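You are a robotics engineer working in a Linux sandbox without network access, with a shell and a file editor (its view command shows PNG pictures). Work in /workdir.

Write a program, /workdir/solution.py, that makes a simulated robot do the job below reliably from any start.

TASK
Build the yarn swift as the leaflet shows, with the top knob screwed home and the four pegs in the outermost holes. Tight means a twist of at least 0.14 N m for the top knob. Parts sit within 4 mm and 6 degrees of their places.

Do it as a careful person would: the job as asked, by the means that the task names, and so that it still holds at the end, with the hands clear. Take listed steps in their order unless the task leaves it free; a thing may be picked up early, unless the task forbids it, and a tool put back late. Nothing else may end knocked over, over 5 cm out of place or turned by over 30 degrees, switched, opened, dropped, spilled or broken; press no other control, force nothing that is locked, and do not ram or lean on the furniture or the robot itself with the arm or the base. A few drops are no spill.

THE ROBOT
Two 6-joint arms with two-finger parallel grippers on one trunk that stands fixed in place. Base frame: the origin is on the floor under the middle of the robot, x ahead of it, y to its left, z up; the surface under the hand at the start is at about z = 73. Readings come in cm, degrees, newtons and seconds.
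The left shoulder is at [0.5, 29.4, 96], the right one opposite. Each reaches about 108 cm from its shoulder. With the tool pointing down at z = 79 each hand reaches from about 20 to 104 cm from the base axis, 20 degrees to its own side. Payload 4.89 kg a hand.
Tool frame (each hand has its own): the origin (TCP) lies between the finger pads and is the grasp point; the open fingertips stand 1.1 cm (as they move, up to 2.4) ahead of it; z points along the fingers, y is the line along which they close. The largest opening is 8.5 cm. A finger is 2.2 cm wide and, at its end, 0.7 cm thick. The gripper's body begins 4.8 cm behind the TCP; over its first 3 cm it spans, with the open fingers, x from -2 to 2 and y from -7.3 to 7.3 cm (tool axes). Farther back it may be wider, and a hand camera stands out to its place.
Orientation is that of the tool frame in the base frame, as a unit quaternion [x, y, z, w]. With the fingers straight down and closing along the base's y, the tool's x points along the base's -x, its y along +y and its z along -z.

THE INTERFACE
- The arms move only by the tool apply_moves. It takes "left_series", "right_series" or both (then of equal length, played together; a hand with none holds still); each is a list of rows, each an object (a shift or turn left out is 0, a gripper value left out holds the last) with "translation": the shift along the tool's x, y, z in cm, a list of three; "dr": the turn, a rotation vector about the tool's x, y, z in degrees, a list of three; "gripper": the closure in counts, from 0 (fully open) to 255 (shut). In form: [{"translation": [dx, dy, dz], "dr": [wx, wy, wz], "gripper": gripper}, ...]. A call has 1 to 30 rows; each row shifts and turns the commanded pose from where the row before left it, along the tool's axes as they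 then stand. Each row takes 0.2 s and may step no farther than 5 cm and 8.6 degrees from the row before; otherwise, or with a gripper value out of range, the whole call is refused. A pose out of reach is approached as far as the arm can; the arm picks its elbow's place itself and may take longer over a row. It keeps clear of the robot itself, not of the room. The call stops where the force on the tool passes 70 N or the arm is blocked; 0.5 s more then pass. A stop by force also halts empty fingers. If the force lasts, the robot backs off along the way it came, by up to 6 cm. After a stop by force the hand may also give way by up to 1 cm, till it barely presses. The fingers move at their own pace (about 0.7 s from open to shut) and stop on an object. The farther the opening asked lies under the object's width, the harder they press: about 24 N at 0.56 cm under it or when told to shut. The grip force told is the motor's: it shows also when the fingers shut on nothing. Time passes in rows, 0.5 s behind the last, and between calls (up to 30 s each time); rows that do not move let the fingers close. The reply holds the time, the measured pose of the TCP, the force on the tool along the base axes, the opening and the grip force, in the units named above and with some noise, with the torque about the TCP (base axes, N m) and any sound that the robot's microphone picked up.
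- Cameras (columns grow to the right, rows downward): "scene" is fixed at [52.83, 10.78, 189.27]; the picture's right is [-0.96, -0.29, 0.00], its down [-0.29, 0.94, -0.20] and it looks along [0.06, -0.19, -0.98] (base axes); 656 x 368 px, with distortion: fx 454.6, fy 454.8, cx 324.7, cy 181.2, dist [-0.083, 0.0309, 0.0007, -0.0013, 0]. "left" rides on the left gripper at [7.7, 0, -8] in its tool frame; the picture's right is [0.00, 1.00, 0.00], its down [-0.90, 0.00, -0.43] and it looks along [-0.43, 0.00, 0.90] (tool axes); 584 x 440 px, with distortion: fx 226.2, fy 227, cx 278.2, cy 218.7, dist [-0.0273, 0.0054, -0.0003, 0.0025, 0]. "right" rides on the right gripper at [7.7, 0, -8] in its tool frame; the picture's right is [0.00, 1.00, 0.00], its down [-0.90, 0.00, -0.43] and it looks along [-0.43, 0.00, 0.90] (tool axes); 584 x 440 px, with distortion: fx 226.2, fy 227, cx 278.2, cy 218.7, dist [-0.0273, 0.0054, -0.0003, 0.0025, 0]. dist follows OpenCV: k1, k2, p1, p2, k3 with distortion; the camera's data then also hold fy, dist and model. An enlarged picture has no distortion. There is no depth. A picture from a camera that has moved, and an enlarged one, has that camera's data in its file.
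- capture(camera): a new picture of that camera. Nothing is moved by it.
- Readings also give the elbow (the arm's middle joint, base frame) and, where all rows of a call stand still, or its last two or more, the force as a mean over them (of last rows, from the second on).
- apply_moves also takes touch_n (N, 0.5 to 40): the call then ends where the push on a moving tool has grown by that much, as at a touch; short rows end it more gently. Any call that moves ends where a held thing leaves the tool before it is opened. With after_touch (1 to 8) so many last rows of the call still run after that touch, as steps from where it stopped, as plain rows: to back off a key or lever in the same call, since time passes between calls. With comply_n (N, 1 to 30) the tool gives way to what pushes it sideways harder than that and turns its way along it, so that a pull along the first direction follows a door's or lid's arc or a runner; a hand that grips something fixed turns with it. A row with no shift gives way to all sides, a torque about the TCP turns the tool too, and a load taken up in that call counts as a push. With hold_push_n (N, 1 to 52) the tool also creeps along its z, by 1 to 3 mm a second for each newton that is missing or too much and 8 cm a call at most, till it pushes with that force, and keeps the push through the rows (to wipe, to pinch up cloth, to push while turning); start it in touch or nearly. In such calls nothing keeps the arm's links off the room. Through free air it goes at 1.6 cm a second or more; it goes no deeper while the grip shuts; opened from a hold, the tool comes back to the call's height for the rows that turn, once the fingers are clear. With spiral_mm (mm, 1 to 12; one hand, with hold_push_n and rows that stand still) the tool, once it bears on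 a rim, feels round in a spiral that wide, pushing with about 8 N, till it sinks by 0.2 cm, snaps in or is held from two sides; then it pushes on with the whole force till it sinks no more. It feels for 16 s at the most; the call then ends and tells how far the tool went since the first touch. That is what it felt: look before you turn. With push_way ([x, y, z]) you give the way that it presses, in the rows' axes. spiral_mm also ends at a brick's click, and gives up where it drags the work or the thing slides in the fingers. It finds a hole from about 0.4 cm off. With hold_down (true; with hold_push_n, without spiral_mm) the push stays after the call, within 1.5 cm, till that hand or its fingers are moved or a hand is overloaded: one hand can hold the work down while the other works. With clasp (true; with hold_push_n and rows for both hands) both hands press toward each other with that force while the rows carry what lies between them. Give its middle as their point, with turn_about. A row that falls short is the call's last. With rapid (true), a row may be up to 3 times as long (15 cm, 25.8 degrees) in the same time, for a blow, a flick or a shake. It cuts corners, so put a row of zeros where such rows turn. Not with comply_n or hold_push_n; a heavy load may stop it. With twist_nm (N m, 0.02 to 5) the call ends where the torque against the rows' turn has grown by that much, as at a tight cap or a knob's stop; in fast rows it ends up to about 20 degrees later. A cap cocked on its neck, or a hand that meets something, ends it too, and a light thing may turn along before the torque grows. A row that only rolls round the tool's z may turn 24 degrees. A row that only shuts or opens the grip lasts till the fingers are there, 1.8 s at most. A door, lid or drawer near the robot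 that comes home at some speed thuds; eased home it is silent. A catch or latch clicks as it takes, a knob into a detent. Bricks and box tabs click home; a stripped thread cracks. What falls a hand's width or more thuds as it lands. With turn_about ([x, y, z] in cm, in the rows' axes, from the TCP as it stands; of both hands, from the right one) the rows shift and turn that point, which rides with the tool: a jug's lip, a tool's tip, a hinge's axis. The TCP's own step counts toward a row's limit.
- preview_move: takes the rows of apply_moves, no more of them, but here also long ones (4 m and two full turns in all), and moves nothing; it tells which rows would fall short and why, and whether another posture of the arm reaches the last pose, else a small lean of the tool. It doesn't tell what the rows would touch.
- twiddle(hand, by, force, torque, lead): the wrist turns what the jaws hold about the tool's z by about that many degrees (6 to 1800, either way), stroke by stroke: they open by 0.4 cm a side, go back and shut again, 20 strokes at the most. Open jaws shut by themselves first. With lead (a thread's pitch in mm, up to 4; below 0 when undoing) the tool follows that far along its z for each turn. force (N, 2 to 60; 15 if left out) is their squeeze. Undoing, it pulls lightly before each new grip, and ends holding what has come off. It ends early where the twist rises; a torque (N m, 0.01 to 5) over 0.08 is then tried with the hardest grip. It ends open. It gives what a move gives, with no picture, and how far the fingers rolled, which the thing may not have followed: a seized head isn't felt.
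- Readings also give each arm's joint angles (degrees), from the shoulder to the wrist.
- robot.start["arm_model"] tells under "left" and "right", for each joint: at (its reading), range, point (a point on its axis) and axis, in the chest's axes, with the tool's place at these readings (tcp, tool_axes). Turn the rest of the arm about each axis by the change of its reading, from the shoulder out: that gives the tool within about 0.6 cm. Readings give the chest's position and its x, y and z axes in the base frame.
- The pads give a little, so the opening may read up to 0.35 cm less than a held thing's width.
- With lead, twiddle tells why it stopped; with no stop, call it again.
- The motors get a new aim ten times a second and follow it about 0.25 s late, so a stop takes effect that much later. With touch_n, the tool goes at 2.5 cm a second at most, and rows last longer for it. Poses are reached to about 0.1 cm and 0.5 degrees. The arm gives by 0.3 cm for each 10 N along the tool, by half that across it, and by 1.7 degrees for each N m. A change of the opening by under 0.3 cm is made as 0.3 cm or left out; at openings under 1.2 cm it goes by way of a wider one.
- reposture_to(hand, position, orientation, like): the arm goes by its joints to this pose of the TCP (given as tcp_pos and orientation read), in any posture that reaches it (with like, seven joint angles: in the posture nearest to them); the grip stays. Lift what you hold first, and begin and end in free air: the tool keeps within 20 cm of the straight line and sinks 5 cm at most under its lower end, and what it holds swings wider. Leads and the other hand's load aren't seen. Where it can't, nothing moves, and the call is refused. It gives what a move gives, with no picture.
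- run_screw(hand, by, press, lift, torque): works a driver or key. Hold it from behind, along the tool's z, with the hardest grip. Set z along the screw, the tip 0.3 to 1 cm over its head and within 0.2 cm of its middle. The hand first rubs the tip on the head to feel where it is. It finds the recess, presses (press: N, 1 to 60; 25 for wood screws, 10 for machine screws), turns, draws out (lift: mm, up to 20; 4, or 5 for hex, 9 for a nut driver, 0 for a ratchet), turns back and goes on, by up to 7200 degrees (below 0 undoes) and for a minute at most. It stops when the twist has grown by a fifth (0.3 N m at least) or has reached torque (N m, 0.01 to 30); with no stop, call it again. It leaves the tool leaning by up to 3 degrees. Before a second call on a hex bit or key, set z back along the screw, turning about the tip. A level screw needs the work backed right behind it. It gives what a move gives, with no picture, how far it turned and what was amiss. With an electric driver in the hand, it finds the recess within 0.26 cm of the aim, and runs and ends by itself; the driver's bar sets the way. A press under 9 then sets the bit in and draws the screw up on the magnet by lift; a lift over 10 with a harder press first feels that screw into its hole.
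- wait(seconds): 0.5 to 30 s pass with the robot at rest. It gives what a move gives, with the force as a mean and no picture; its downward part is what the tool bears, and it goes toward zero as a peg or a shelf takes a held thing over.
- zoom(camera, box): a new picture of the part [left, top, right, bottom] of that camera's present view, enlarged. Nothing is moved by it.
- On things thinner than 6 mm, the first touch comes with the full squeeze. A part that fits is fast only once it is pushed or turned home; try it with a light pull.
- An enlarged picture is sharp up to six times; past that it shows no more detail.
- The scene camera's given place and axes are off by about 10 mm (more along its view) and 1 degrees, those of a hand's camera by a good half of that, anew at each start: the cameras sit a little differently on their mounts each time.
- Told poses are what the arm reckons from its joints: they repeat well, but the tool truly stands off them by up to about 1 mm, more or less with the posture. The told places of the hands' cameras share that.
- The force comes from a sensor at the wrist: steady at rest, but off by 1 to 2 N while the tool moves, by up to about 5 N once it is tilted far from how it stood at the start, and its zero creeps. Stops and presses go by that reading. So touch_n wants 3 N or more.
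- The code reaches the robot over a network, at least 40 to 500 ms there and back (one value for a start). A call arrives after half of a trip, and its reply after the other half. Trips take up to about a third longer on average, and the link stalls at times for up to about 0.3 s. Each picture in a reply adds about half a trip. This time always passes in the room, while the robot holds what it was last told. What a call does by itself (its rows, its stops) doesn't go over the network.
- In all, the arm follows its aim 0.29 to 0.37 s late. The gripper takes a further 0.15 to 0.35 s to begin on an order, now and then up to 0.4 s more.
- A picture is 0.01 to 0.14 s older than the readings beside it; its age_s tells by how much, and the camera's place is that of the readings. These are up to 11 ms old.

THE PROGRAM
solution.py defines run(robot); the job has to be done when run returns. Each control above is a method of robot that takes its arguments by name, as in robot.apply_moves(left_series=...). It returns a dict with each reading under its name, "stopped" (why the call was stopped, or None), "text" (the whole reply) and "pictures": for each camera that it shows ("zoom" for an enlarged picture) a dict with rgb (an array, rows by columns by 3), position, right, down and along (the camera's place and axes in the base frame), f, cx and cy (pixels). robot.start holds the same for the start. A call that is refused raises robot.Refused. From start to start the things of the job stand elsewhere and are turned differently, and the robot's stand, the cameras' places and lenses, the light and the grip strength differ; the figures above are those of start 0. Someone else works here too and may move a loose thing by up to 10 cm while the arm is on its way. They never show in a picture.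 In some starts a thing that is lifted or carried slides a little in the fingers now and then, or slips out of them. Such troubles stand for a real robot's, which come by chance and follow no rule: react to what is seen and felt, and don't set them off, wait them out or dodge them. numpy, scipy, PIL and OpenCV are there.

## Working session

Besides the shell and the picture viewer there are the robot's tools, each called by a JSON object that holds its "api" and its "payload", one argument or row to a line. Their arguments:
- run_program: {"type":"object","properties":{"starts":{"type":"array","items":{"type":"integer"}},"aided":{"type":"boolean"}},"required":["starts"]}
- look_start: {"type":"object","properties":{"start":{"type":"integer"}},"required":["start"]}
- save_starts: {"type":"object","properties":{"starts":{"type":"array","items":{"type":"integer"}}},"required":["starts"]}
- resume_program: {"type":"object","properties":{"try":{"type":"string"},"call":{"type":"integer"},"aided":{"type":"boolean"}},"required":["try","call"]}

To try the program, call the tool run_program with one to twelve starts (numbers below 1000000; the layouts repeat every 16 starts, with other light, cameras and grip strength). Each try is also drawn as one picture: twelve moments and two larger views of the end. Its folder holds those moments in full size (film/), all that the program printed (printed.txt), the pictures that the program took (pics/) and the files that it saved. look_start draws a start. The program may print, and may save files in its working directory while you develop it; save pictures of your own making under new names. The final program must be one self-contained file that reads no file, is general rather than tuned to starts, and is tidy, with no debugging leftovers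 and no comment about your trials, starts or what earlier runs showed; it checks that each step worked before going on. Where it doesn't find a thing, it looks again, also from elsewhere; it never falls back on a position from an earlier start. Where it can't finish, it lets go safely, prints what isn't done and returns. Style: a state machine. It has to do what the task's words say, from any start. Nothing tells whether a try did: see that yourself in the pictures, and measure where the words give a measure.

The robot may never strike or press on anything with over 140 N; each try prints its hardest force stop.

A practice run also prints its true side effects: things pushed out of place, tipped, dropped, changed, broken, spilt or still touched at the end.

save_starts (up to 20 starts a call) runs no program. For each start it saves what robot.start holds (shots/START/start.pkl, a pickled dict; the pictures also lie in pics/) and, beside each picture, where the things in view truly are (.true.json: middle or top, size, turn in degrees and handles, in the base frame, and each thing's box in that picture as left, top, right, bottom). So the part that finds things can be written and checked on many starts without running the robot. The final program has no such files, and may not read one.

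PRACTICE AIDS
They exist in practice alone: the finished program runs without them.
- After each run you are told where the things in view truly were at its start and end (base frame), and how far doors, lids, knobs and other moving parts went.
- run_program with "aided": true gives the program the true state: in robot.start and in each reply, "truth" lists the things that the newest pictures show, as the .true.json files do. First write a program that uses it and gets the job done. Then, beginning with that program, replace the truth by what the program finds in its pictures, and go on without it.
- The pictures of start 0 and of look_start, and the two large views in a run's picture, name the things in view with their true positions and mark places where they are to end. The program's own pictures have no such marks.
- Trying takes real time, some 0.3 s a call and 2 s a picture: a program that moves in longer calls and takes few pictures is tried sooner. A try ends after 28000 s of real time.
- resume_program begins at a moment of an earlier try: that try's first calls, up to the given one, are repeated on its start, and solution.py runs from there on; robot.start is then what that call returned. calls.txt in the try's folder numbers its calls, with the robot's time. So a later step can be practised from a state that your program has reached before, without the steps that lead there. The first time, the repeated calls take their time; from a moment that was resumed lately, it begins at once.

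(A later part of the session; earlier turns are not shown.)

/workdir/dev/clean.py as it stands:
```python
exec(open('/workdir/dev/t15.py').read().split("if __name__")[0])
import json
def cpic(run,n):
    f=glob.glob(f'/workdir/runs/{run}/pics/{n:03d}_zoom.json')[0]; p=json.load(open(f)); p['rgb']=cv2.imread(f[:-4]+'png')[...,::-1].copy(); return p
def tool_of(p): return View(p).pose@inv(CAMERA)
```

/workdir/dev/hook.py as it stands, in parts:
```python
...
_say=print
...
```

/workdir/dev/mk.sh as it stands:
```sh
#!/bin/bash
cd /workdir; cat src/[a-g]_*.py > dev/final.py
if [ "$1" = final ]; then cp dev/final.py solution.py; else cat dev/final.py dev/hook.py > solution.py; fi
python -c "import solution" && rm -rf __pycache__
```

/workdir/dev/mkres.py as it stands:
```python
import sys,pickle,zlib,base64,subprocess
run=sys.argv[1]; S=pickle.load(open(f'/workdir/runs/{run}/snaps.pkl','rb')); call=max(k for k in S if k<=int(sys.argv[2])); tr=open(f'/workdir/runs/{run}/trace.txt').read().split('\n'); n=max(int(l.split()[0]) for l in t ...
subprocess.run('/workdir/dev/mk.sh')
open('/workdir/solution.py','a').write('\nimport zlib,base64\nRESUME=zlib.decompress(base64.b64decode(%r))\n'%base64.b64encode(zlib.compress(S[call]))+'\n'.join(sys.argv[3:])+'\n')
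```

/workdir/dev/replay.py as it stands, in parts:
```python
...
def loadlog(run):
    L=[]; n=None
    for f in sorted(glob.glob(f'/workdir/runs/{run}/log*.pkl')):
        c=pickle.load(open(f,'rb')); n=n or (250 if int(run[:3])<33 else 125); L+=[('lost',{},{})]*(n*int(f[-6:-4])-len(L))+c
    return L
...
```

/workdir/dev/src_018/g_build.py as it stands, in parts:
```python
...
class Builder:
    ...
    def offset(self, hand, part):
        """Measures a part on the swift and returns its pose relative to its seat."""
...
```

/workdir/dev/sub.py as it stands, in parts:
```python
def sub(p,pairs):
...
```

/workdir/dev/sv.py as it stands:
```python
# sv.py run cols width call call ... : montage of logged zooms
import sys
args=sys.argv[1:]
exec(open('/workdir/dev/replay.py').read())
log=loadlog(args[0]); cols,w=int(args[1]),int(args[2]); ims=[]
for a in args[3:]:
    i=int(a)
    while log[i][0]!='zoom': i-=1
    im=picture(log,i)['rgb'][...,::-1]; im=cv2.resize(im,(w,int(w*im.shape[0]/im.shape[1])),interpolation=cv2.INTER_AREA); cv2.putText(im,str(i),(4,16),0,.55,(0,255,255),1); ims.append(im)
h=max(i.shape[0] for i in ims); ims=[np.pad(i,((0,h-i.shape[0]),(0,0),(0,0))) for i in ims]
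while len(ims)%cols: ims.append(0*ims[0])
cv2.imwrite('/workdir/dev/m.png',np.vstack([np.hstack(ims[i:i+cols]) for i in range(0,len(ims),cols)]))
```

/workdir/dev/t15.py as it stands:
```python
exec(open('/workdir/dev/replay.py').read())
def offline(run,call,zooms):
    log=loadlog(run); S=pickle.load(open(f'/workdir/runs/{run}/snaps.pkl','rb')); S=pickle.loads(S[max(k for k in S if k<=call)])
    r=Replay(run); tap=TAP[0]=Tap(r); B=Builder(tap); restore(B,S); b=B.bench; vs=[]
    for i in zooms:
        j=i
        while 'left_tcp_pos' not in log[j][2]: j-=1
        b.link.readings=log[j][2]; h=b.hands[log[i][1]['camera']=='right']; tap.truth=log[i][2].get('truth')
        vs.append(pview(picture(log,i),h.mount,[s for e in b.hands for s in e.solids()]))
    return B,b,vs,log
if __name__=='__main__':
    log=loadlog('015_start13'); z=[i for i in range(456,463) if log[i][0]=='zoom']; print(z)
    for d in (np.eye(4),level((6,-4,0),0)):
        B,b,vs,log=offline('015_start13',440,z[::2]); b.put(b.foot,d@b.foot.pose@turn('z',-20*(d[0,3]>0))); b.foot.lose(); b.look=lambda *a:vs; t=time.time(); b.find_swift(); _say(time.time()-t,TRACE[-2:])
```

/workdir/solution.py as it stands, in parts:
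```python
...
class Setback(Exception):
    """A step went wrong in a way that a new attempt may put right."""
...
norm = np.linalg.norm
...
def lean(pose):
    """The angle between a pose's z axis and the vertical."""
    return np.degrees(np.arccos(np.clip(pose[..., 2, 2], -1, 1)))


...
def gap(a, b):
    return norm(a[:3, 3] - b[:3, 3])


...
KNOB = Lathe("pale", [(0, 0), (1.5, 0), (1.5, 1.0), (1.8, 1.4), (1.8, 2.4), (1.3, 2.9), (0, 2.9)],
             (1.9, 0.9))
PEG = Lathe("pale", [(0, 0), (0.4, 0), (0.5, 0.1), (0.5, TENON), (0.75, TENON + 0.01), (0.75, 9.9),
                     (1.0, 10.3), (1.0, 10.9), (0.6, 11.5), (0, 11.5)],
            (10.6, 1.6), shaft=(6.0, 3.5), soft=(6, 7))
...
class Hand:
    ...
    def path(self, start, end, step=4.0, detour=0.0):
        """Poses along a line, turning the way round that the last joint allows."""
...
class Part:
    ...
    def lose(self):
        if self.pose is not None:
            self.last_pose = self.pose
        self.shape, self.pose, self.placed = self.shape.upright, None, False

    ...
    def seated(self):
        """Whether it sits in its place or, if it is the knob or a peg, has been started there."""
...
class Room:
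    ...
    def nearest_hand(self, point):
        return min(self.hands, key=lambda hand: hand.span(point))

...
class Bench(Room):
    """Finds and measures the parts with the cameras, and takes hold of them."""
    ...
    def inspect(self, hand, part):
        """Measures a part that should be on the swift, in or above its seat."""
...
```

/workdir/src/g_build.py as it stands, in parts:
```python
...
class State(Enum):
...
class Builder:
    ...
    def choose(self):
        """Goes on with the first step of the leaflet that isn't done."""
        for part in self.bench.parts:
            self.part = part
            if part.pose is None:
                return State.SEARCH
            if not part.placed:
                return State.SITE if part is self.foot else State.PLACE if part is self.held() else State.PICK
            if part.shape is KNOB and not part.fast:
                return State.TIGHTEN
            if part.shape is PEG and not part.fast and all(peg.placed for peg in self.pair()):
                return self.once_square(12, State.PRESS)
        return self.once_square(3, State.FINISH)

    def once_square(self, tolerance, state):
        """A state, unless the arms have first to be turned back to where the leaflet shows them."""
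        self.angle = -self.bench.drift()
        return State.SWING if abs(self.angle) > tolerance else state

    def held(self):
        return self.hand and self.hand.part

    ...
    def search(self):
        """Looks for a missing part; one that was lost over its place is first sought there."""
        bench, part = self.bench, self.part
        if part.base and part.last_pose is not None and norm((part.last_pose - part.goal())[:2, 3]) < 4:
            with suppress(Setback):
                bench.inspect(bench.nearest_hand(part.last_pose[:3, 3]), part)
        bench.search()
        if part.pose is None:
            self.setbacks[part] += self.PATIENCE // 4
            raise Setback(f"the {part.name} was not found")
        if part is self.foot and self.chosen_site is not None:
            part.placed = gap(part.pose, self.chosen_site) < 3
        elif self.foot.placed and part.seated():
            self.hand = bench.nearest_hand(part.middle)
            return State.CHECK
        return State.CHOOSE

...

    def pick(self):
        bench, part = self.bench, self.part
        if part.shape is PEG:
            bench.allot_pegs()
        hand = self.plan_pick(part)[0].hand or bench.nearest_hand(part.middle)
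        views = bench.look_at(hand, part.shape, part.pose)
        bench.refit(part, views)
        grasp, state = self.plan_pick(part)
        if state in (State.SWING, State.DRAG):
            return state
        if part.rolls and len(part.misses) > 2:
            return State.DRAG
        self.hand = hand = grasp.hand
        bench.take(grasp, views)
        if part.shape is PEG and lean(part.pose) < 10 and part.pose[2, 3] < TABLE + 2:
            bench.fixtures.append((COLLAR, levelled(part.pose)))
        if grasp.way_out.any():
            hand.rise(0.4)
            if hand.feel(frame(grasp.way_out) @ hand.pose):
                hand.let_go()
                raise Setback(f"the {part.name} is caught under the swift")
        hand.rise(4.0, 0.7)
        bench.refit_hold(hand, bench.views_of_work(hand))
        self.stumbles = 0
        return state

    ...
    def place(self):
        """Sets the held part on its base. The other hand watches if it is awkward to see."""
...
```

{"api": "run_program", "payload": {
  "starts": [228],
  "aided": true
}}

```text
start 228: the program ran to its end; ended at 382 s after 177 calls; force stops 0; side effects: none; picture: runs/059_start228/film.png
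truly, at the start (base frame, cm): swift foot middle [61.9, -4.8, 76.8], turned 47.0 degrees; cross foot middle [48.3, -14.6, 74.9], turned -45.0 degrees; spacer middle [36.3, -11.1, 74.9], turned -135.0 degrees; brass washer middle [43.1, -17.0, 74.9], turned -135.0 degrees; swift arm middle [94.5, 24.2, 75.5], turned -38.0 degrees; swift arm middle [98.6, 29.4, 75.5], turned -38.0 degrees; yarn peg middle [31.8, -13.4, 79.7], turned -135.0 degrees; yarn peg middle [36.1, -17.7, 79.7], turned -135.0 degrees; yarn peg middle [40.3, -21.9, 79.7], turned -135.0 degrees; yarn peg middle [44.5, -26.2, 79.7], turned -135.0 degrees; top knob middle [50.5, -34.6, 75.2], turned 170.0 degrees; leaflet middle [86.4, -24.3, 86.3], turned -139.0 degrees; parts board middle [44.2, -18.7, 74.3], turned -135.0 degrees
truly, at the end (base frame, cm): swift foot middle [61.9, -2.8, 76.8], turned 42.0 degrees; cross foot middle [61.9, -2.7, 74.1], turned -48.0 degrees; spacer middle [36.3, -11.1, 74.9], turned -135.0 degrees; brass washer middle [43.1, -17.0, 74.9], turned -135.0 degrees; swift arm middle [94.5, 24.2, 75.5], turned -38.0 degrees; swift arm middle [98.6, 29.4, 75.5], turned -38.0 degrees; yarn peg middle [31.8, -13.4, 79.7], turned -135.0 degrees; yarn peg middle [36.1, -17.7, 79.7], turned -135.0 degrees; yarn peg middle [40.3, -21.9, 79.7], turned -135.0 degrees; yarn peg middle [44.5, -26.2, 79.7], turned -135.0 degrees; top knob middle [50.5, -34.6, 75.2], turned 170.0 degrees; leaflet middle [86.4, -24.3, 86.3], turned -139.0 degrees; parts board middle [44.2, -18.7, 74.3], turned -135.0 degrees; parts board middle [96.5, 26.8, 73.8], turned -128.0 degrees
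t 382 calls 178 cpu 66
```

```bash
cd /workdir && grep -v "apply " runs/059_start228/trace.txt | cut -c1-150 | grep -v "ident [ybst][arpo]" | head -60
```

```text
  22    47   calib left [0.09 0.57 0.68] [-0.72 -0.01 0.04]
  35    86   calib right [0.72 -0.35 -0.62] [0.26 0.09 -0.12]
  41   100   leaflet berth 3.0 at [86.31 -24.15 73.35] y-138.7 E[0.01 -0.17 -0.15] 0.3
  51   125   ident swift foot q0.69 at [61.85 -4.72 76.75] y47 l0.4 E[-0.05 0.08 -0.05] tl0 dy-0.1; left 10
  55   137   ident cross foot q0.64 at [48.30 -14.53 74.83] y135 l2.1 E[0.00 0.07 -0.07] tl0 dy0.1; left 9
  94   230   ident swift arm q0.50 at [94.39 24.30 75.40] y142 l0.3 E[-0.11 0.10 -0.10] tl0 dy-0.5; left 1
  98   242   ident swift arm q0.47 at [98.45 29.42 75.41] y142 l1.7 E[-0.15 0.02 -0.09] tl180 dy-0.4; left 0
  98   242 SURVEY foot -> CHOOSE
 107   264   refit foot q0.77 at [61.94 -4.78 76.81] y47 l0.0 E[0.04 0.02 0.01] tl0 dy-0.2
 115   279   refit foot q0.74 at [61.96 -4.79 76.81] y47 l0.0 E[0.06 0.01 0.01] tl0 dy-0.2
 122   290   took foot right ang [-133.08 -0.21 0.09] w4.02
 131   306   refit foot q0.73 at [61.93 -2.73 76.84] y42 l0.0 E[0.03 0.07 0.04] tl0 dy0.1
 131   306 > The foot stands ready.
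 131   306 SITE foot -> CHOOSE
 136   321   refit cross  q0.64 at [48.21 -14.61 74.73] y135 l0.5 E[-0.09 -0.01 -0.17] tl0 dy-0.0
 144   338   refit cross  q0.56 at [48.25 -14.60 74.86] y135 l1.2 E[-0.05 0.00 -0.04] tl0 dy0.3
 154   353   took cross  left ang [135.33 -1.26 0.35] w4.02
 157   356   hold cross  q0.78 at [48.25 -14.59 78.86] y135 l0.3 E[-0.05 0.01 -0.14] tl0 dy0.1 in [4.43 -0.02 2.71]
 157   356 PICK cross foot -> PLACE
 160   359   hold cross  q0.78 at [61.94 -2.70 84.51] y132 l0.3 E[-0.06 -0.00 -0.09] tl0 dy0.2 in [4.42 -0.00 2.73]
 160   359   refit foot q0.75 at [61.84 -2.73 76.75] y42 l0.0 E[-0.06 0.07 -0.05] tl0 dy-0.1
 162   359   hold cross  q0.79 at [61.94 -2.70 84.51] y132 l0.3 E[-0.06 -0.00 -0.09] tl0 dy0.2 in [4.41 -0.00 2.73]
 162   359   refit foot q0.75 at [61.84 -2.73 76.75] y42 l0.0 E[-0.06 0.07 -0.05] tl0 dy-0.0
 165   362   hold cross  q0.79 at [61.89 -2.76 82.16] y132 l0.1 E[-0.01 -0.06 -0.14] tl1 dy-0.3 in [4.41 0.00 2.70]
 165   362   refit foot q0.69 at [61.85 -2.75 76.77] y42 l0.0 E[-0.05 0.05 -0.03] tl0 dy-0.1
 169   371   hold cross  q0.84 at [61.85 -2.72 74.02] y132 l0.1 E[-0.05 -0.02 -0.08] tl0 dy-0.3 in [4.46 -0.00 2.64]
 171   375 PLACE cross foot -> CHECK
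 177   382   refit foot q0.74 at [61.86 -2.72 76.71] y42 l0.0 E[-0.04 0.08 -0.09] tl0 dy-0.1
 177   382   offset cross  [0.05 -0.06 0.08] l0.1 y-0.1 at [61.87 -2.65 74.09] y132 l0.1 E[-0.03 0.05 -0.01] tl0 dy-0.2
 177   382 > The cross foot is on.
 177   382 CHECK cross foot -> CHOOSE
 177   382 > t 382 calls 178 cpu 66
```

```bash
cd /workdir && python dev/mkres.py 059_start228 157 UNTIL=1 'PREP="b.foot.pose=shift(5,4)@b.foot.pose; B.chosen_site=b.foot.pose"'; grep "PICK peg" runs/054_start208/trace.txt | head -3
```

```text
call 131
 583  1276 PICK peg in the lower arm -> PLACE
 631  1346 PICK peg in the lower arm -> PLACE
 750  1533 PICK peg in the upper arm -> PLACE
```

{"api": "resume_program", "payload": {
  "try": "059_start228",
  "call": 157,
  "aided": true
}}

```text
start 228: the program ran to its end; ended at 1479 s after 216 calls; force stops 0; side effects: swift cross is still touched; picture: runs/060_start228/film.png
truly, at the start (base frame, cm): swift foot middle [61.9, -4.8, 76.8], turned 47.0 degrees; cross foot middle [48.3, -14.6, 74.9], turned -45.0 degrees; spacer middle [36.3, -11.1, 74.9], turned -135.0 degrees; brass washer middle [43.1, -17.0, 74.9], turned -135.0 degrees; swift arm middle [94.5, 24.2, 75.5], turned -38.0 degrees; swift arm middle [98.6, 29.4, 75.5], turned -38.0 degrees; yarn peg middle [31.8, -13.4, 79.7], turned -135.0 degrees; yarn peg middle [36.1, -17.7, 79.7], turned -135.0 degrees; yarn peg middle [40.3, -21.9, 79.7], turned -135.0 degrees; yarn peg middle [44.5, -26.2, 79.7], turned -135.0 degrees; top knob middle [50.5, -34.6, 75.2], turned 170.0 degrees; leaflet middle [86.4, -24.3, 86.3], turned -139.0 degrees; parts board middle [44.2, -18.7, 74.3], turned -135.0 degrees
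truly, at the end (base frame, cm): swift foot middle [61.9, -2.8, 76.8], turned 42.0 degrees; cross foot middle [29.7, 58.2, 106.2], turned 0.0 degrees; spacer middle [36.3, -11.1, 74.9], turned -135.0 degrees; brass washer middle [43.1, -17.0, 74.9], turned -135.0 degrees; swift arm middle [94.5, 24.2, 75.5], turned -38.0 degrees; swift arm middle [98.6, 29.4, 75.5], turned -38.0 degrees; yarn peg middle [31.8, -13.4, 79.7], turned -135.0 degrees; yarn peg middle [36.1, -17.7, 79.7], turned -135.0 degrees; yarn peg middle [40.3, -21.9, 79.7], turned -135.0 degrees; yarn peg middle [44.5, -26.2, 79.7], turned -135.0 degrees; top knob middle [50.5, -34.6, 75.2], turned 170.0 degrees
Setback in pick: the cross foot is not where it was.
Setback in search: the cross foot was not found.
While searching: the left camera can't get a view.
Setback in search: the cross foot was not found.
Setback in search: the cross foot was not found.
Not done: cross foot, spacer, washer, lower arm, upper arm, knob, peg in the lower arm, peg in the lower arm, peg in the upper arm, peg in the upper arm.
t 1479 calls 217 cpu 1194
```

```bash
cd /workdir && grep -v "apply " runs/060_start228/trace.txt | cut -c1-130 | head -24; python dev/sv.py 060_start228 5 300 7 9 11 13 15
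```

```text
   5   364  ! refit: the cross foot is not where it was
   5   364  ! pick: the cross foot is not where it was
   5   364 > Setback in pick: the cross foot is not where it was.
   5   364 RECOVER cross foot -> CHOOSE
  16   403   ident cross foot q0.37 at [61.01 -2.12 76.47] y38 l13.1 E[31.21 -60.12 -30.03] tl1 dy37.7; left 1
  20   412   ident cross foot q0.33 at [59.91 -1.99 79.65] y-128 l27.7 E[30.11 -59.99 -26.85] tl1 dy51.7; left 1
  60   624   ident cross foot q0.38 at [80.60 21.09 80.90] y37 l32.4 E[7.00 -0.11 -14.20] tl9 dy36.6; left 1
  80   713  ! search: the cross foot was not found
  80   713 > Setback in search: the cross foot was not found.
  80   713 RECOVER cross foot -> CHOOSE
 104   841  ! identify: the left camera can't get a view
 104   841 > While searching: the left camera can't get a view.
 144  1059  ! search: the cross foot was not found
 144  1059 > Setback in search: the cross foot was not found.
 144  1059 RECOVER cross foot -> CHOOSE
 184  1282   ident cross foot q0.34 at [62.00 -2.62 75.87] y43 l4.4 E[32.30 -60.52 -30.23] tl0 dy42.8; left 1
 215  1444   ident cross foot q0.38 at [101.90 21.23 74.24] y141 l16.0 E[6.60 -6.57 -12.66] tl20 dy6.4; left 1
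 215  1444  ! search: the cross foot was not found
 215  1444 > Setback in search: the cross foot was not found.
 216  1479 > Not done: cross foot, spacer, washer, lower arm, upper arm, knob, peg in the lower arm, peg in the lower arm, peg in 
 216  1479 FINISH cross foot -> DONE
 216  1479 > t 1479 calls 217 cpu 1194
```

View /workdir/dev/m.png

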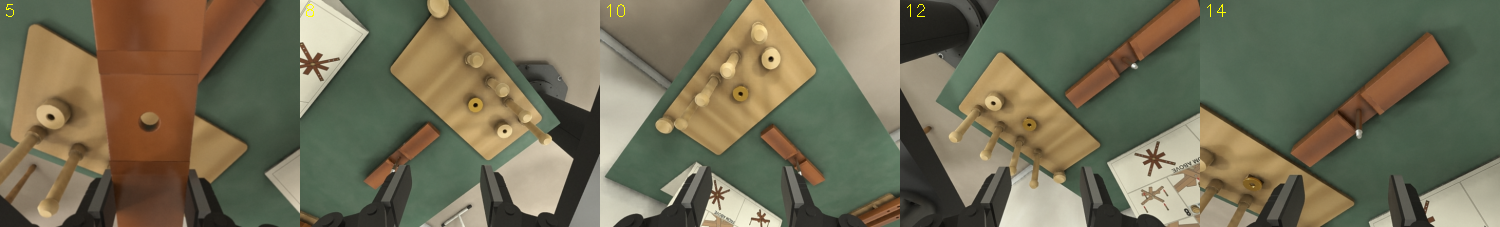

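```bash
cd /workdir && python dev/mkres.py 059_start228 131 UNTIL=1 PAT=4 'PREP="b.foot.pose=shift(5,4)@b.foot.pose; B.chosen_site=b.foot.pose"'
```

```text
call 131
```

{"api": "resume_program", "payload": {
  "try": "059_start228",
  "call": 131,
  "aided": true
}}

```text
start 228: the program ran to its end; ended at 452 s after 75 calls; force stops 0; side effects: none; picture: runs/061_start228/film.png
truly, at the start (base frame, cm): swift foot middle [61.9, -4.8, 76.8], turned 47.0 degrees; cross foot middle [48.3, -14.6, 74.9], turned -45.0 degrees; spacer middle [36.3, -11.1, 74.9], turned -135.0 degrees; brass washer middle [43.1, -17.0, 74.9], turned -135.0 degrees; swift arm middle [94.5, 24.2, 75.5], turned -38.0 degrees; swift arm middle [98.6, 29.4, 75.5], turned -38.0 degrees; yarn peg middle [31.8, -13.4, 79.7], turned -135.0 degrees; yarn peg middle [36.1, -17.7, 79.7], turned -135.0 degrees; yarn peg middle [40.3, -21.9, 79.7], turned -135.0 degrees; yarn peg middle [44.5, -26.2, 79.7], turned -135.0 degrees; top knob middle [50.5, -34.6, 75.2], turned 170.0 degrees; leaflet middle [86.4, -24.3, 86.3], turned -139.0 degrees; parts board middle [44.2, -18.7, 74.3], turned -135.0 degrees
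truly, at the end (base frame, cm): swift foot middle [61.9, -2.8, 76.8], turned 42.0 degrees; cross foot middle [62.0, -2.8, 74.1], turned -48.0 degrees; spacer middle [36.3, -11.1, 74.9], turned -135.0 degrees; brass washer middle [43.1, -17.0, 74.9], turned -135.0 degrees; swift arm middle [94.5, 24.2, 75.5], turned -38.0 degrees; swift arm middle [98.6, 29.4, 75.5], turned -38.0 degrees; yarn peg middle [31.8, -13.4, 79.7], turned -135.0 degrees; yarn peg middle [36.1, -17.7, 79.7], turned -135.0 degrees; yarn peg middle [40.3, -21.9, 79.7], turned -135.0 degrees; yarn peg middle [44.6, -26.2, 79.7], turned -135.0 degrees; top knob middle [50.5, -34.6, 75.2], turned 170.0 degrees; parts board middle [44.2, -18.7, 74.3], turned -135.0 degrees; leaflet middle [86.4, -24.3, 86.3], turned -139.0 degrees; parts board middle [96.5, 26.8, 73.8], turned -128.0 degrees
Setback in place: the foot is not where it was.
t 452 calls 76 cpu 11
```

```bash
cd /workdir && d=$(ls -d runs/06*_start228 | tail -1); echo $d; grep -v "apply " $d/trace.txt | cut -c1-130 | head -34
```

```text
runs/061_start228
   6   322   refit cross  q0.62 at [48.21 -14.60 74.74] y135 l0.5 E[-0.09 -0.00 -0.16] tl0 dy-0.1
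  14   340   refit cross  q0.55 at [48.26 -14.59 74.88] y135 l1.3 E[-0.04 0.01 -0.02] tl0 dy0.4
  24   355   took cross  left ang [135.44 -1.58 0.22] w4.02
  27   358   hold cross  q0.78 at [48.30 -14.59 78.81] y135 l0.7 E[0.00 0.01 -0.09] tl0 dy0.3 in [4.39 0.00 2.76]
  27   358 PICK cross foot -> PLACE
  30   362   hold cross  q0.78 at [66.85 1.24 84.54] y132 l0.4 E[-0.05 0.04 -0.16] tl1 dy0.4 in [4.40 0.01 2.77]
  30   362  ! refit: the foot is not where it was
  30   362  ! place: the foot is not where it was
  30   362 > Setback in place: the foot is not where it was.
  30   362 RECOVER cross foot -> CHOOSE
  41   393   ident swift foot q0.58 at [61.82 -2.70 76.74] y42 l0.2 E[-0.08 0.10 -0.06] tl0 dy-0.0; left 0
  41   393 SEARCH foot -> CHOOSE
  49   409   refit foot q0.65 at [61.86 -2.72 76.68] y42 l0.0 E[-0.04 0.08 -0.12] tl0 dy-0.1
  49   409 > The foot stands ready.
  49   409 SITE foot -> CHOOSE
  55   420   hold cross  q0.67 at [61.84 -2.76 84.38] y132 l0.1 E[-0.06 0.04 -0.02] tl1 dy-0.1 in [4.41 0.02 2.71]
  55   420   refit foot q0.71 at [61.90 -2.73 76.79] y42 l0.0 E[0.00 0.07 -0.01] tl0 dy-0.1
  58   420   hold cross  q0.67 at [61.84 -2.76 84.37] y132 l0.1 E[-0.06 0.04 -0.03] tl1 dy-0.1 in [4.41 0.01 2.71]
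  58   420   refit foot q0.71 at [61.90 -2.73 76.79] y42 l0.0 E[0.00 0.07 -0.01] tl0 dy-0.1
  62   424   hold cross  q0.67 at [61.85 -2.77 82.22] y132 l0.1 E[-0.05 0.03 -0.08] tl1 dy-0.1 in [4.41 0.01 2.70]
  62   424   refit foot q0.69 at [61.87 -2.72 76.84] y42 l0.1 E[-0.03 0.08 0.04] tl0 dy-0.1
  67   442   hold cross  q0.85 at [61.88 -2.78 74.02] y132 l0.2 E[-0.12 0.02 -0.08] tl0 dy-0.1 in [4.43 -0.02 2.69]
  69   446 PLACE cross foot -> CHECK
  75   452   refit foot q0.78 at [61.91 -2.78 76.67] y42 l0.0 E[0.01 0.02 -0.13] tl0 dy-0.0
  75   452   offset cross  [0.01 0.00 0.05] l0.5 y0.0 at [61.91 -2.77 74.01] y132 l0.5 E[-0.09 0.03 -0.09] tl0 dy-0.0
  75   452 > The cross foot is on.
  75   452 CHECK cross foot -> CHOOSE
  75   452 > t 452 calls 76 cpu 11
```

```bash
cd /workdir && python dev/mkres.py 054_start208 583 UNTIL=8 PAT=4 && cat >> solution.py <<'E'
import sys as _sys
_refit0=Bench.refit; _once=[]
def _failing(s,part,*a,**k):
    if _sys._getframe(1).f_code.co_name=='stick' and not _once:
        _once.append(1); s.foot.lose(); raise Setback('forced')
    return _refit0(s,part,*a,**k)
Bench.refit=_failing
E
```

```text
call 557
```

{"api": "resume_program", "payload": {
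  "try": "054_start208",
  "call": 557,
  "aided": true
}}

```text
start 208: the program ran to its end; ended at 1503 s after 127 calls; force stops 0; side effects: swift peg1 on the floor; picture: runs/062_start208/film.png
truly, at the start (base frame, cm): swift foot middle [74.1, -0.8, 76.8], turned -100.0 degrees; cross foot middle [45.8, -23.4, 74.9], turned -43.0 degrees; spacer middle [43.7, -30.2, 74.9], turned 37.0 degrees; brass washer middle [40.7, -25.9, 74.9], turned -133.0 degrees; swift arm middle [94.2, 11.3, 75.5], turned -48.0 degrees; swift arm middle [99.2, 15.7, 75.5], turned -48.0 degrees; yarn peg middle [29.3, -22.8, 79.7], turned -133.0 degrees; yarn peg middle [33.7, -26.9, 79.7], turned -133.0 degrees; yarn peg middle [38.1, -31.0, 79.7], turned -133.0 degrees; yarn peg middle [42.5, -35.1, 79.7], turned -133.0 degrees; top knob middle [51.2, -40.5, 75.2], turned 48.0 degrees; parts board middle [41.8, -27.6, 74.3], turned -133.0 degrees; leaflet middle [84.2, -35.9, 86.3], turned -139.0 degrees
truly, at the end (base frame, cm): swift foot middle [72.0, 2.2, 76.8], turned -111.0 degrees; cross foot middle [72.0, 2.2, 74.1], turned -21.0 degrees; spacer middle [72.0, 2.2, 76.3], turned 33.0 degrees; brass washer middle [72.0, 2.1, 77.6], turned -20.0 degrees; swift arm middle [72.0, 2.2, 78.7], turned -66.0 degrees; swift arm middle [72.1, 2.2, 78.7], turned 24.0 degrees; yarn peg middle [29.3, -22.8, 79.7], turned -133.0 degrees; yarn peg middle [28.9, 44.7, 0.9], turned -132.0 degrees; yarn peg middle [38.1, -31.0, 79.7], turned -133.0 degrees; yarn peg middle [42.5, -35.1, 79.7], turned -133.0 degrees; top knob middle [72.0, 2.2, 81.1], turned 48.0 degrees
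Setback in place: forced.
Setback in place: the lower arm is not where it was.
Setback in place: the lower arm is not where it was.
Setback in search: the lower arm is not where it was.
Setback in search: the lower arm is not where it was.
Setback in search: the lower arm is not where it was.
Setback in place: the lower arm is not where it was.
Not done: foot, peg in the lower arm, peg in the lower arm, peg in the upper arm, peg in the upper arm.
t 1503 calls 128 cpu 48
```

```bash
cd /workdir && d=$(ls -d runs/06*_start208 | tail -1); echo $d; grep -v "apply \|hold \|  refit" $d/trace.txt | cut -c1-150 | head -34
```

```text
runs/062_start208
  23  1273   took peg in left ang [120.00 0.39 -0.44] w1.96
  26  1276 PICK peg in the lower arm -> PLACE
  45  1300  ! stick: forced
  45  1300  ! place: forced
  45  1300 > Setback in place: forced.
  45  1300 RECOVER peg in the lower arm -> CHOOSE
  59  1346   ident yarn peg q0.62 at [63.77 18.94 84.78] y-21 l0.4 E[-0.03 0.04 0.08] tl0; left 0
  59  1346 SEARCH foot -> CHOOSE
  76  1373   took peg in left ang [165.41 0.33 -0.77] w1.96
  79  1375 PICK peg in the lower arm -> PLACE
  85  1386  ! refit: the lower arm is not where it was
  85  1386  ! place: the lower arm is not where it was
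  85  1386 > Setback in place: the lower arm is not where it was.
  85  1386 RECOVER peg in the lower arm -> CHOOSE
  90  1401 SEARCH foot -> CHOOSE
  97  1420  ! refit: the lower arm is not where it was
  97  1420  ! place: the lower arm is not where it was
  97  1420 > Setback in place: the lower arm is not where it was.
  97  1420 RECOVER peg in the lower arm -> CHOOSE
 102  1435  ! refit: the lower arm is not where it was
 102  1435  ! search: the lower arm is not where it was
 102  1435 > Setback in search: the lower arm is not where it was.
 102  1435 RECOVER foot -> CHOOSE
 106  1445  ! refit: the lower arm is not where it was
 106  1445  ! search: the lower arm is not where it was
 106  1445 > Setback in search: the lower arm is not where it was.
 106  1445 RECOVER foot -> CHOOSE
 110  1454  ! refit: the lower arm is not where it was
 110  1454  ! search: the lower arm is not where it was
 110  1454 > Setback in search: the lower arm is not where it was.
 110  1454 RECOVER foot -> CHOOSE
 114  1464 SEARCH foot -> CHOOSE
 121  1482  ! refit: the lower arm is not where it was
 121  1482  ! place: the lower arm is not where it was
```

```bash
cd /workdir && python - <<'E'
import sys; sys.path.insert(0,'dev')
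from sub import sub
sub('src/g_build.py',[
('''                return State.SITE if part is self.foot else State.PLACE if part is self.held() else State.PICK
''','''                return State.SITE if part is self.foot else self.toward_place(part)
'''),
('''    def once_square(self''','''    def toward_place(self, part):
        """The next state for a part that isn't on yet. One that seems to sit in its place is left there."""
        if part is self.held():
            return State.PLACE
        if not part.seated():
            return State.PICK
        if not self.held():
            self.hand = self.bench.nearest_hand(part.middle)
        return State.CHECK

    def once_square(self'''),
('''        elif self.foot.placed and part.seated():
            self.hand = bench.nearest_hand(part.middle)
            return State.CHECK
''','')])
E
awk 'length>110' src/*.py; sed -n '/def choose/,/def site/p' src/g_build.py; python dev/mkres.py 054_start208 583 UNTIL=8 PAT=4 && cat >> solution.py <<'E'
import sys as _sys
_refit0=Bench.refit; _once=[]
def _failing(s,part,*a,**k):
    if _sys._getframe(1).f_code.co_name=='stick' and not _once:
        _once.append(1); s.foot.lose(); raise Setback('forced')
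    return _refit0(s,part,*a,**k)
Bench.refit=_failing
E
```

```text
    def choose(self):
        """Goes on with the first step of the leaflet that isn't done."""
        for part in self.bench.parts:
            self.part = part
            if part.pose is None:
                return State.SEARCH
            if not part.placed:
                return State.SITE if part is self.foot else self.toward_place(part)
            if part.shape is KNOB and not part.fast:
                return State.TIGHTEN
            if part.shape is PEG and not part.fast and all(peg.placed for peg in self.pair()):
                return self.once_square(12, State.PRESS)
        return self.once_square(3, State.FINISH)

    def toward_place(self, part):
        """The next state for a part that isn't on yet. One that seems to sit in its place is left there."""
        if part is self.held():
            return State.PLACE
        if not part.seated():
            return State.PICK
        if not self.held():
            self.hand = self.bench.nearest_hand(part.middle)
        return State.CHECK

    def once_square(self, tolerance, state):
        """A state, unless the arms have first to be turned back to where the leaflet shows them."""
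        self.angle = -self.bench.drift()
        return State.SWING if abs(self.angle) > tolerance else state

    def held(self):
        return self.hand and self.hand.part

    def pair(self):
        return [part for part in self.bench.parts if part.shape is PEG and part.base is self.part.base]

    def search(self):
        """Looks for a missing part; one that was lost over its place is first sought there."""
        bench, part = self.bench, self.part
        if part.base and part.last_pose is not None and norm((part.last_pose - part.goal())[:2, 3]) < 4:
            with suppress(Setback):
                bench.inspect(bench.nearest_hand(part.last_pose[:3, 3]), part)
        bench.search()
        if part.pose is None:
            self.setbacks[part] += self.PATIENCE // 4
            raise Setback(f"the {part.name} was not found")
        if part is self.foot and self.chosen_site is not None:
            part.placed = gap(part.pose, self.chosen_site) < 3
        return State.CHOOSE

    def site(self):
call 557
```

{"api": "resume_program", "payload": {
  "try": "054_start208",
  "call": 557,
  "aided": true
}}

```text
start 208: the program ran to its end; ended at 1481 s after 119 calls; force stops 0; side effects: swift peg1 on the floor; picture: runs/063_start208/film.png
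truly, at the start (base frame, cm): swift foot middle [74.1, -0.8, 76.8], turned -100.0 degrees; cross foot middle [45.8, -23.4, 74.9], turned -43.0 degrees; spacer middle [43.7, -30.2, 74.9], turned 37.0 degrees; brass washer middle [40.7, -25.9, 74.9], turned -133.0 degrees; swift arm middle [94.2, 11.3, 75.5], turned -48.0 degrees; swift arm middle [99.2, 15.7, 75.5], turned -48.0 degrees; yarn peg middle [29.3, -22.8, 79.7], turned -133.0 degrees; yarn peg middle [33.7, -26.9, 79.7], turned -133.0 degrees; yarn peg middle [38.1, -31.0, 79.7], turned -133.0 degrees; yarn peg middle [42.5, -35.1, 79.7], turned -133.0 degrees; top knob middle [51.2, -40.5, 75.2], turned 48.0 degrees; parts board middle [41.8, -27.6, 74.3], turned -133.0 degrees; leaflet middle [84.2, -35.9, 86.3], turned -139.0 degrees
truly, at the end (base frame, cm): swift foot middle [72.0, 2.4, 76.8], turned -111.0 degrees; cross foot middle [72.0, 2.4, 74.1], turned -21.0 degrees; spacer middle [72.0, 2.4, 76.3], turned 33.0 degrees; swift arm middle [72.0, 2.4, 78.7], turned -66.0 degrees; swift arm middle [72.0, 2.4, 78.7], turned 23.0 degrees; yarn peg middle [29.3, -22.8, 79.7], turned -133.0 degrees; yarn peg middle [84.0, 48.5, 0.9], turned 86.0 degrees; yarn peg middle [38.1, -31.0, 79.7], turned -133.0 degrees; yarn peg middle [42.5, -35.1, 79.7], turned -133.0 degrees; top knob middle [72.0, 2.4, 81.1], turned 47.0 degrees
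Setback in place: forced.
Setback in place: the lower arm is not where it was.
Setback in place: the lower arm is not where it was.
Setback in search: the lower arm is not where it was.
Setback in place: the lower arm is not where it was.
Not done: foot, peg in the lower arm, peg in the lower arm, peg in the upper arm, peg in the upper arm.
t 1481 calls 120 cpu 40
```

```bash
cd /workdir && d=$(ls -d runs/06*_start208 | tail -1); echo $d; grep -v "apply \|hold \|  refit" $d/trace.txt | cut -c1-150 | head -24
```

```text
runs/063_start208
  23  1274   took peg in left ang [119.90 -0.05 -0.82] w1.96
  26  1276 PICK peg in the lower arm -> PLACE
  45  1300  ! stick: forced
  45  1300  ! place: forced
  45  1300 > Setback in place: forced.
  45  1300 RECOVER peg in the lower arm -> CHOOSE
  59  1346   ident yarn peg q0.66 at [63.74 19.00 84.83] y-37 l0.1 E[-0.06 0.10 0.13] tl0; left 0
  59  1346 SEARCH foot -> CHOOSE
  76  1372   took peg in left ang [165.29 -0.16 0.33] w1.96
  79  1374 PICK peg in the lower arm -> PLACE
  85  1384  ! refit: the lower arm is not where it was
  85  1384  ! place: the lower arm is not where it was
  85  1384 > Setback in place: the lower arm is not where it was.
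  85  1384 RECOVER peg in the lower arm -> CHOOSE
  90  1400 SEARCH foot -> CHOOSE
  97  1419  ! refit: the lower arm is not where it was
  97  1419  ! place: the lower arm is not where it was
  97  1419 > Setback in place: the lower arm is not where it was.
  97  1419 RECOVER peg in the lower arm -> CHOOSE
 102  1433  ! refit: the lower arm is not where it was
 102  1433  ! search: the lower arm is not where it was
 102  1433 > Setback in search: the lower arm is not where it was.
 102  1433 RECOVER foot -> CHOOSE
 106  1442 SEARCH foot -> CHOOSE
```

```bash
cd /workdir && d=runs/063_start208; sed -n '/RECOVER/,/PICK/p' $d/trace.txt | head -12 | cut -c1-150; echo ...; tail -12 $d/trace.txt | cut -c1-170; cat > dev/v8.py <<'E'
exec(open('/workdir/dev/clean.py').read())
log=loadlog('063_start208')
for i in range(107,len(log)):
    n,k,r=log[i]
    if n!='zoom': _say(i,list(k),len(k.get('left_series',k.get('right_series',[]))),r['left_tcp_pos'],r['left_grip_width'],r['left_contact_force'],[l for l in r['text'].split('\n') if 'sound' in l or 'thud' in l])
E
python dev/v8.py | cut -c1-200
```

```text
  45  1300 RECOVER peg in the lower arm -> CHOOSE
  49  1308   refit lower  q0.59 at [72.12 1.47 78.78] y115 l0.6 E[-0.08 0.17 0.08] tl0 dy0.2
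  49  1308   refit foot q0.70 at [72.12 1.42 77.02] y71 l0.0 E[0.02 0.12 0.22] tl0 dy-0.0
  59  1346   ident yarn peg q0.66 at [63.74 19.00 84.83] y-37 l0.1 E[-0.06 0.10 0.13] tl0; left 0
  59  1346 SEARCH foot -> CHOOSE
  63  1352   refit peg in q0.80 at [63.76 19.05 84.87] y-34 l0.1 E[-0.04 0.15 0.17] tl0
  69  1362   refit peg in q0.80 at [63.75 19.04 84.89] y-35 l0.1 E[-0.05 0.14 0.19] tl0
  74  1369    apply l z90.55 F[0.1, -0.5, 0.0] w3.72 
  76  1372   took peg in left ang [165.29 -0.16 0.33] w1.96
  79  1374   hold peg in q0.81 at [63.92 18.96 88.88] y165 l2.4 E[0.02 0.06 0.18] tl3 in [-0.43 -0.07 11.46]
  79  1374 PICK peg in the lower arm -> PLACE
  85  1384 RECOVER peg in the lower arm -> CHOOSE
...
 106  1442   refit lower  q0.44 at [72.27 1.86 78.72] y113 l4.6 E[-0.13 0.16 -1.18] tl11 dy-0.2
 106  1442   refit foot q0.43 at [72.57 3.22 77.18] y70 l7.8 E[0.37 1.32 -0.82] tl8 dy0.9
 106  1442 SEARCH foot -> CHOOSE
 113  1460   hold peg in q0.83 at [64.58 21.06 89.86] y159 l0.3 E[-0.02 0.06 0.06] tl0 in [-0.75 -0.10 11.50]
 113  1460  ! refit: the lower arm is not where it was
 113  1460  ! place: the lower arm is not where it was
 113  1460 > Setback in place: the lower arm is not where it was.
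 113  1460  ! set_aside: the left hand has no clear way
 114  1465    apply l z90.00 F[0.5, -0.8, 2.8] w1.93 stopped in row 15 (left hand): the force
 119  1481 > Not done: foot, peg in the lower arm, peg in the lower arm, peg in the upper arm, peg in the upper arm.
 119  1481 FINISH peg in the lower arm -> DONE
 119  1481 > t 1481 calls 120 cpu 40
107 ['right_series'] 20 [64.61, 19.18, 95.89] 1.93 [0.3, -0.3, -0.7] []
108 ['left_series'] 5 [64.61, 21.01, 95.63] 1.93 [0.5, -0.5, -0.7] []
109 ['right_series'] 30 [64.62, 21.01, 95.64] 1.93 [0.1, -0.1, -0.9] []
110 ['right_series'] 1 [64.62, 21.0, 95.63] 1.93 [0.2, -0.2, -0.9] []
114 ['left_series', 'touch_n'] 23 [64.75, 20.96, 90.0] 1.93 [0.5, -0.8, 2.8] []
115 ['left_series'] 3 [64.59, 20.96, 89.82] 3.39 [0.1, 0.0, -0.4] []
116 ['left_series'] 7 [64.6, 20.92, 93.86] 3.39 [0.3, 0.1, -0.7] ['heard: thud']
117 ['left_series'] 21 [34.0, 57.9, 108.15] 3.39 [0.2, 0.5, -0.1] []
118 ['right_series'] 30 [34.01, 57.9, 108.16] 3.39 [0.3, 0.4, -0.5] []
119 ['right_series'] 1 [34.01, 57.9, 108.15] 3.39 [0.3, 0.3, -0.3] []
```

```bash
cd /workdir && python - <<'E'
import sys; sys.path.insert(0,'dev')
from sub import sub
sub('src/g_build.py',[
('''                return State.SITE if part is self.foot else self.toward_place(part)
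''','''                return State.SITE if part is self.foot else State.PLACE if part is self.held() else State.PICK
'''),
(('    def toward_place(self','    def once_square(self'),''),
('''            part.placed = gap(part.pose, self.chosen_site) < 3
''','''            part.placed = gap(part.pose, self.chosen_site) < 3
        elif self.foot.placed and part.seated():
            self.hand = bench.nearest_hand(part.middle)
            return State.CHECK
'''),
('''    def pick(self):
        bench, part = self.bench, self.part
''','''    def pick(self):
        """Takes the part up, unless a close look shows that it already sticks in its place."""
        bench, part = self.bench, self.part
        if part.shape in (KNOB, PEG) and norm(part.offset()[:2, 3]) < 1.5 and lean(part.pose) < 20:
            self.hand = bench.nearest_hand(part.middle)
            bench.inspect(self.hand, part)
            if part.seated():
                return State.CHECK
''')])
E
diff -r dev/src_058 src; python dev/mkres.py 054_start208 583 UNTIL=8 PAT=4 && cat >> solution.py <<'E'
import sys as _sys
_refit0=Bench.refit; _once=[]
def _failing(s,part,*a,**k):
    if _sys._getframe(1).f_code.co_name=='stick' and not _once:
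        _once.append(1); s.foot.lose(); raise Setback('forced')
    return _refit0(s,part,*a,**k)
Bench.refit=_failing
E
```

```text
diff -r dev/src_058/f_look.py src/f_look.py
3c3
< SIGHT = unit(np.array([-0.3, 0.0, 0.95]))
---
> SIGHT, SIGHT_PAST_PART = unit(np.array([(-0.3, 0.0, 0.95), (-0.36, 0.55, 0.93)]))
28c28
<         rays = tools[:, :3, :3] @ SIGHT
---
>         rays = tools[:, :3, :3] @ (SIGHT_PAST_PART if hand.part else SIGHT)
30a31,32
>         if hand.part:
>             low = np.minimum(low, lowest(hand.part.shape, tools @ hand.hold))
258c260,261
<             guesses, spread = [seated, levelled(seated)], ROCKING
---
>             rocked = likeliest(shape, levelled(seated) @ turn("y", np.arange(-4, 4.1, 0.25)), views, 0.15)
>             guesses, spread = [seated, rocked, levelled(seated)], ROCKING
diff -r dev/src_058/g_build.py src/g_build.py
151a152
>         """Takes the part up, unless a close look shows that it already sticks in its place."""
152a154,158
>         if part.shape in (KNOB, PEG) and norm(part.offset()[:2, 3]) < 1.5 and lean(part.pose) < 20:
>             self.hand = bench.nearest_hand(part.middle)
>             bench.inspect(self.hand, part)
>             if part.seated():
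>                 return State.CHECK
295a302
>         Where that can't be seen, the peg is left there, since lifting it might tip the swift.
300c307,311
<         hand.feel(shift(z=-1.8) @ rim, 0.25, 3.5)
---
> 
>         def push():
>             hand.feel(shift(z=-1.8) @ rim, 0.25, 3.5)
> 
>         push()
304,305c315,323
<             bench.refit(peg.base, views)
<             bench.refit_hold(hand, views)
---
>             try:
>                 bench.refit(peg.base, views)
>                 bench.refit_hold(hand, views)
>             except Setback:
>                 push()
>                 hand.move(shift(z=-0.3) @ rim, 0.4)
>                 hand.let_go()
>                 peg.lose()
>                 raise
312c330
<             hand.feel(shift(z=-1.8) @ rim, 0.25, 3.5)
---
>             push()
call 557
```

```bash
cd /workdir && ls runs | tail -8 && diff <(cat dev/src_058/*.py) <(cat src/*.py)
```

```text
058_start233
058_start234
058_start235
059_start228
060_start228
061_start228
062_start208
063_start208
1597c1597
< SIGHT = unit(np.array([-0.3, 0.0, 0.95]))
---
> SIGHT, SIGHT_PAST_PART = unit(np.array([(-0.3, 0.0, 0.95), (-0.36, 0.55, 0.93)]))
1622c1622
<         rays = tools[:, :3, :3] @ SIGHT
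---
>         rays = tools[:, :3, :3] @ (SIGHT_PAST_PART if hand.part else SIGHT)
1624a1625,1626
>         if hand.part:
>             low = np.minimum(low, lowest(hand.part.shape, tools @ hand.hold))
1852c1854,1855
<             guesses, spread = [seated, levelled(seated)], ROCKING
---
>             rocked = likeliest(shape, levelled(seated) @ turn("y", np.arange(-4, 4.1, 0.25)), views, 0.15)
>             guesses, spread = [seated, rocked, levelled(seated)], ROCKING
2139a2143
>         """Takes the part up, unless a close look shows that it already sticks in its place."""
2140a2145,2149
>         if part.shape in (KNOB, PEG) and norm(part.offset()[:2, 3]) < 1.5 and lean(part.pose) < 20:
>             self.hand = bench.nearest_hand(part.middle)
>             bench.inspect(self.hand, part)
>             if part.seated():
>                 return State.CHECK
2283a2293
>         Where that can't be seen, the peg is left there, since lifting it might tip the swift.
2288c2298,2302
<         hand.feel(shift(z=-1.8) @ rim, 0.25, 3.5)
---
> 
>         def push():
>             hand.feel(shift(z=-1.8) @ rim, 0.25, 3.5)
> 
>         push()
2292,2293c2306,2314
<             bench.refit(peg.base, views)
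<             bench.refit_hold(hand, views)
---
>             try:
>                 bench.refit(peg.base, views)
>                 bench.refit_hold(hand, views)
>             except Setback:
>                 push()
>                 hand.move(shift(z=-0.3) @ rim, 0.4)
>                 hand.let_go()
>                 peg.lose()
>                 raise
2300c2321
<             hand.feel(shift(z=-1.8) @ rim, 0.25, 3.5)
---
>             push()
```

{"api": "resume_program", "payload": {
  "try": "054_start208",
  "call": 557,
  "aided": true
}}

```text
start 208: the program ran to its end; ended at 1428 s after 118 calls; force stops 0; side effects: none; picture: runs/064_start208/film.png
truly, at the start (base frame, cm): swift foot middle [74.1, -0.8, 76.8], turned -100.0 degrees; cross foot middle [45.8, -23.4, 74.9], turned -43.0 degrees; spacer middle [43.7, -30.2, 74.9], turned 37.0 degrees; brass washer middle [40.7, -25.9, 74.9], turned -133.0 degrees; swift arm middle [94.2, 11.3, 75.5], turned -48.0 degrees; swift arm middle [99.2, 15.7, 75.5], turned -48.0 degrees; yarn peg middle [29.3, -22.8, 79.7], turned -133.0 degrees; yarn peg middle [33.7, -26.9, 79.7], turned -133.0 degrees; yarn peg middle [38.1, -31.0, 79.7], turned -133.0 degrees; yarn peg middle [42.5, -35.1, 79.7], turned -133.0 degrees; top knob middle [51.2, -40.5, 75.2], turned 48.0 degrees; parts board middle [41.8, -27.6, 74.3], turned -133.0 degrees; leaflet middle [84.2, -35.9, 86.3], turned -139.0 degrees
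truly, at the end (base frame, cm): swift foot middle [72.1, 1.3, 76.8], turned -109.0 degrees; cross foot middle [72.1, 1.3, 74.1], turned -20.0 degrees; spacer middle [72.1, 1.3, 76.3], turned 34.0 degrees; swift arm middle [72.2, 1.2, 78.7], turned -64.0 degrees; swift arm middle [72.2, 1.2, 78.7], turned 26.0 degrees; yarn peg middle [29.3, -22.8, 79.7], turned -133.0 degrees; yarn peg middle [63.8, 18.8, 84.8], turned -136.0 degrees; yarn peg middle [80.7, -16.2, 84.9], turned -137.0 degrees; yarn peg middle [42.5, -35.1, 79.7], turned -133.0 degrees; top knob middle [72.1, 1.3, 81.1], turned 50.0 degrees; leaflet middle [84.2, -35.9, 86.3], turned -139.0 degrees; parts board middle [96.7, 13.5, 73.8], turned -138.0 degrees
Setback in place: forced.
t 1428 calls 119 cpu 31
```

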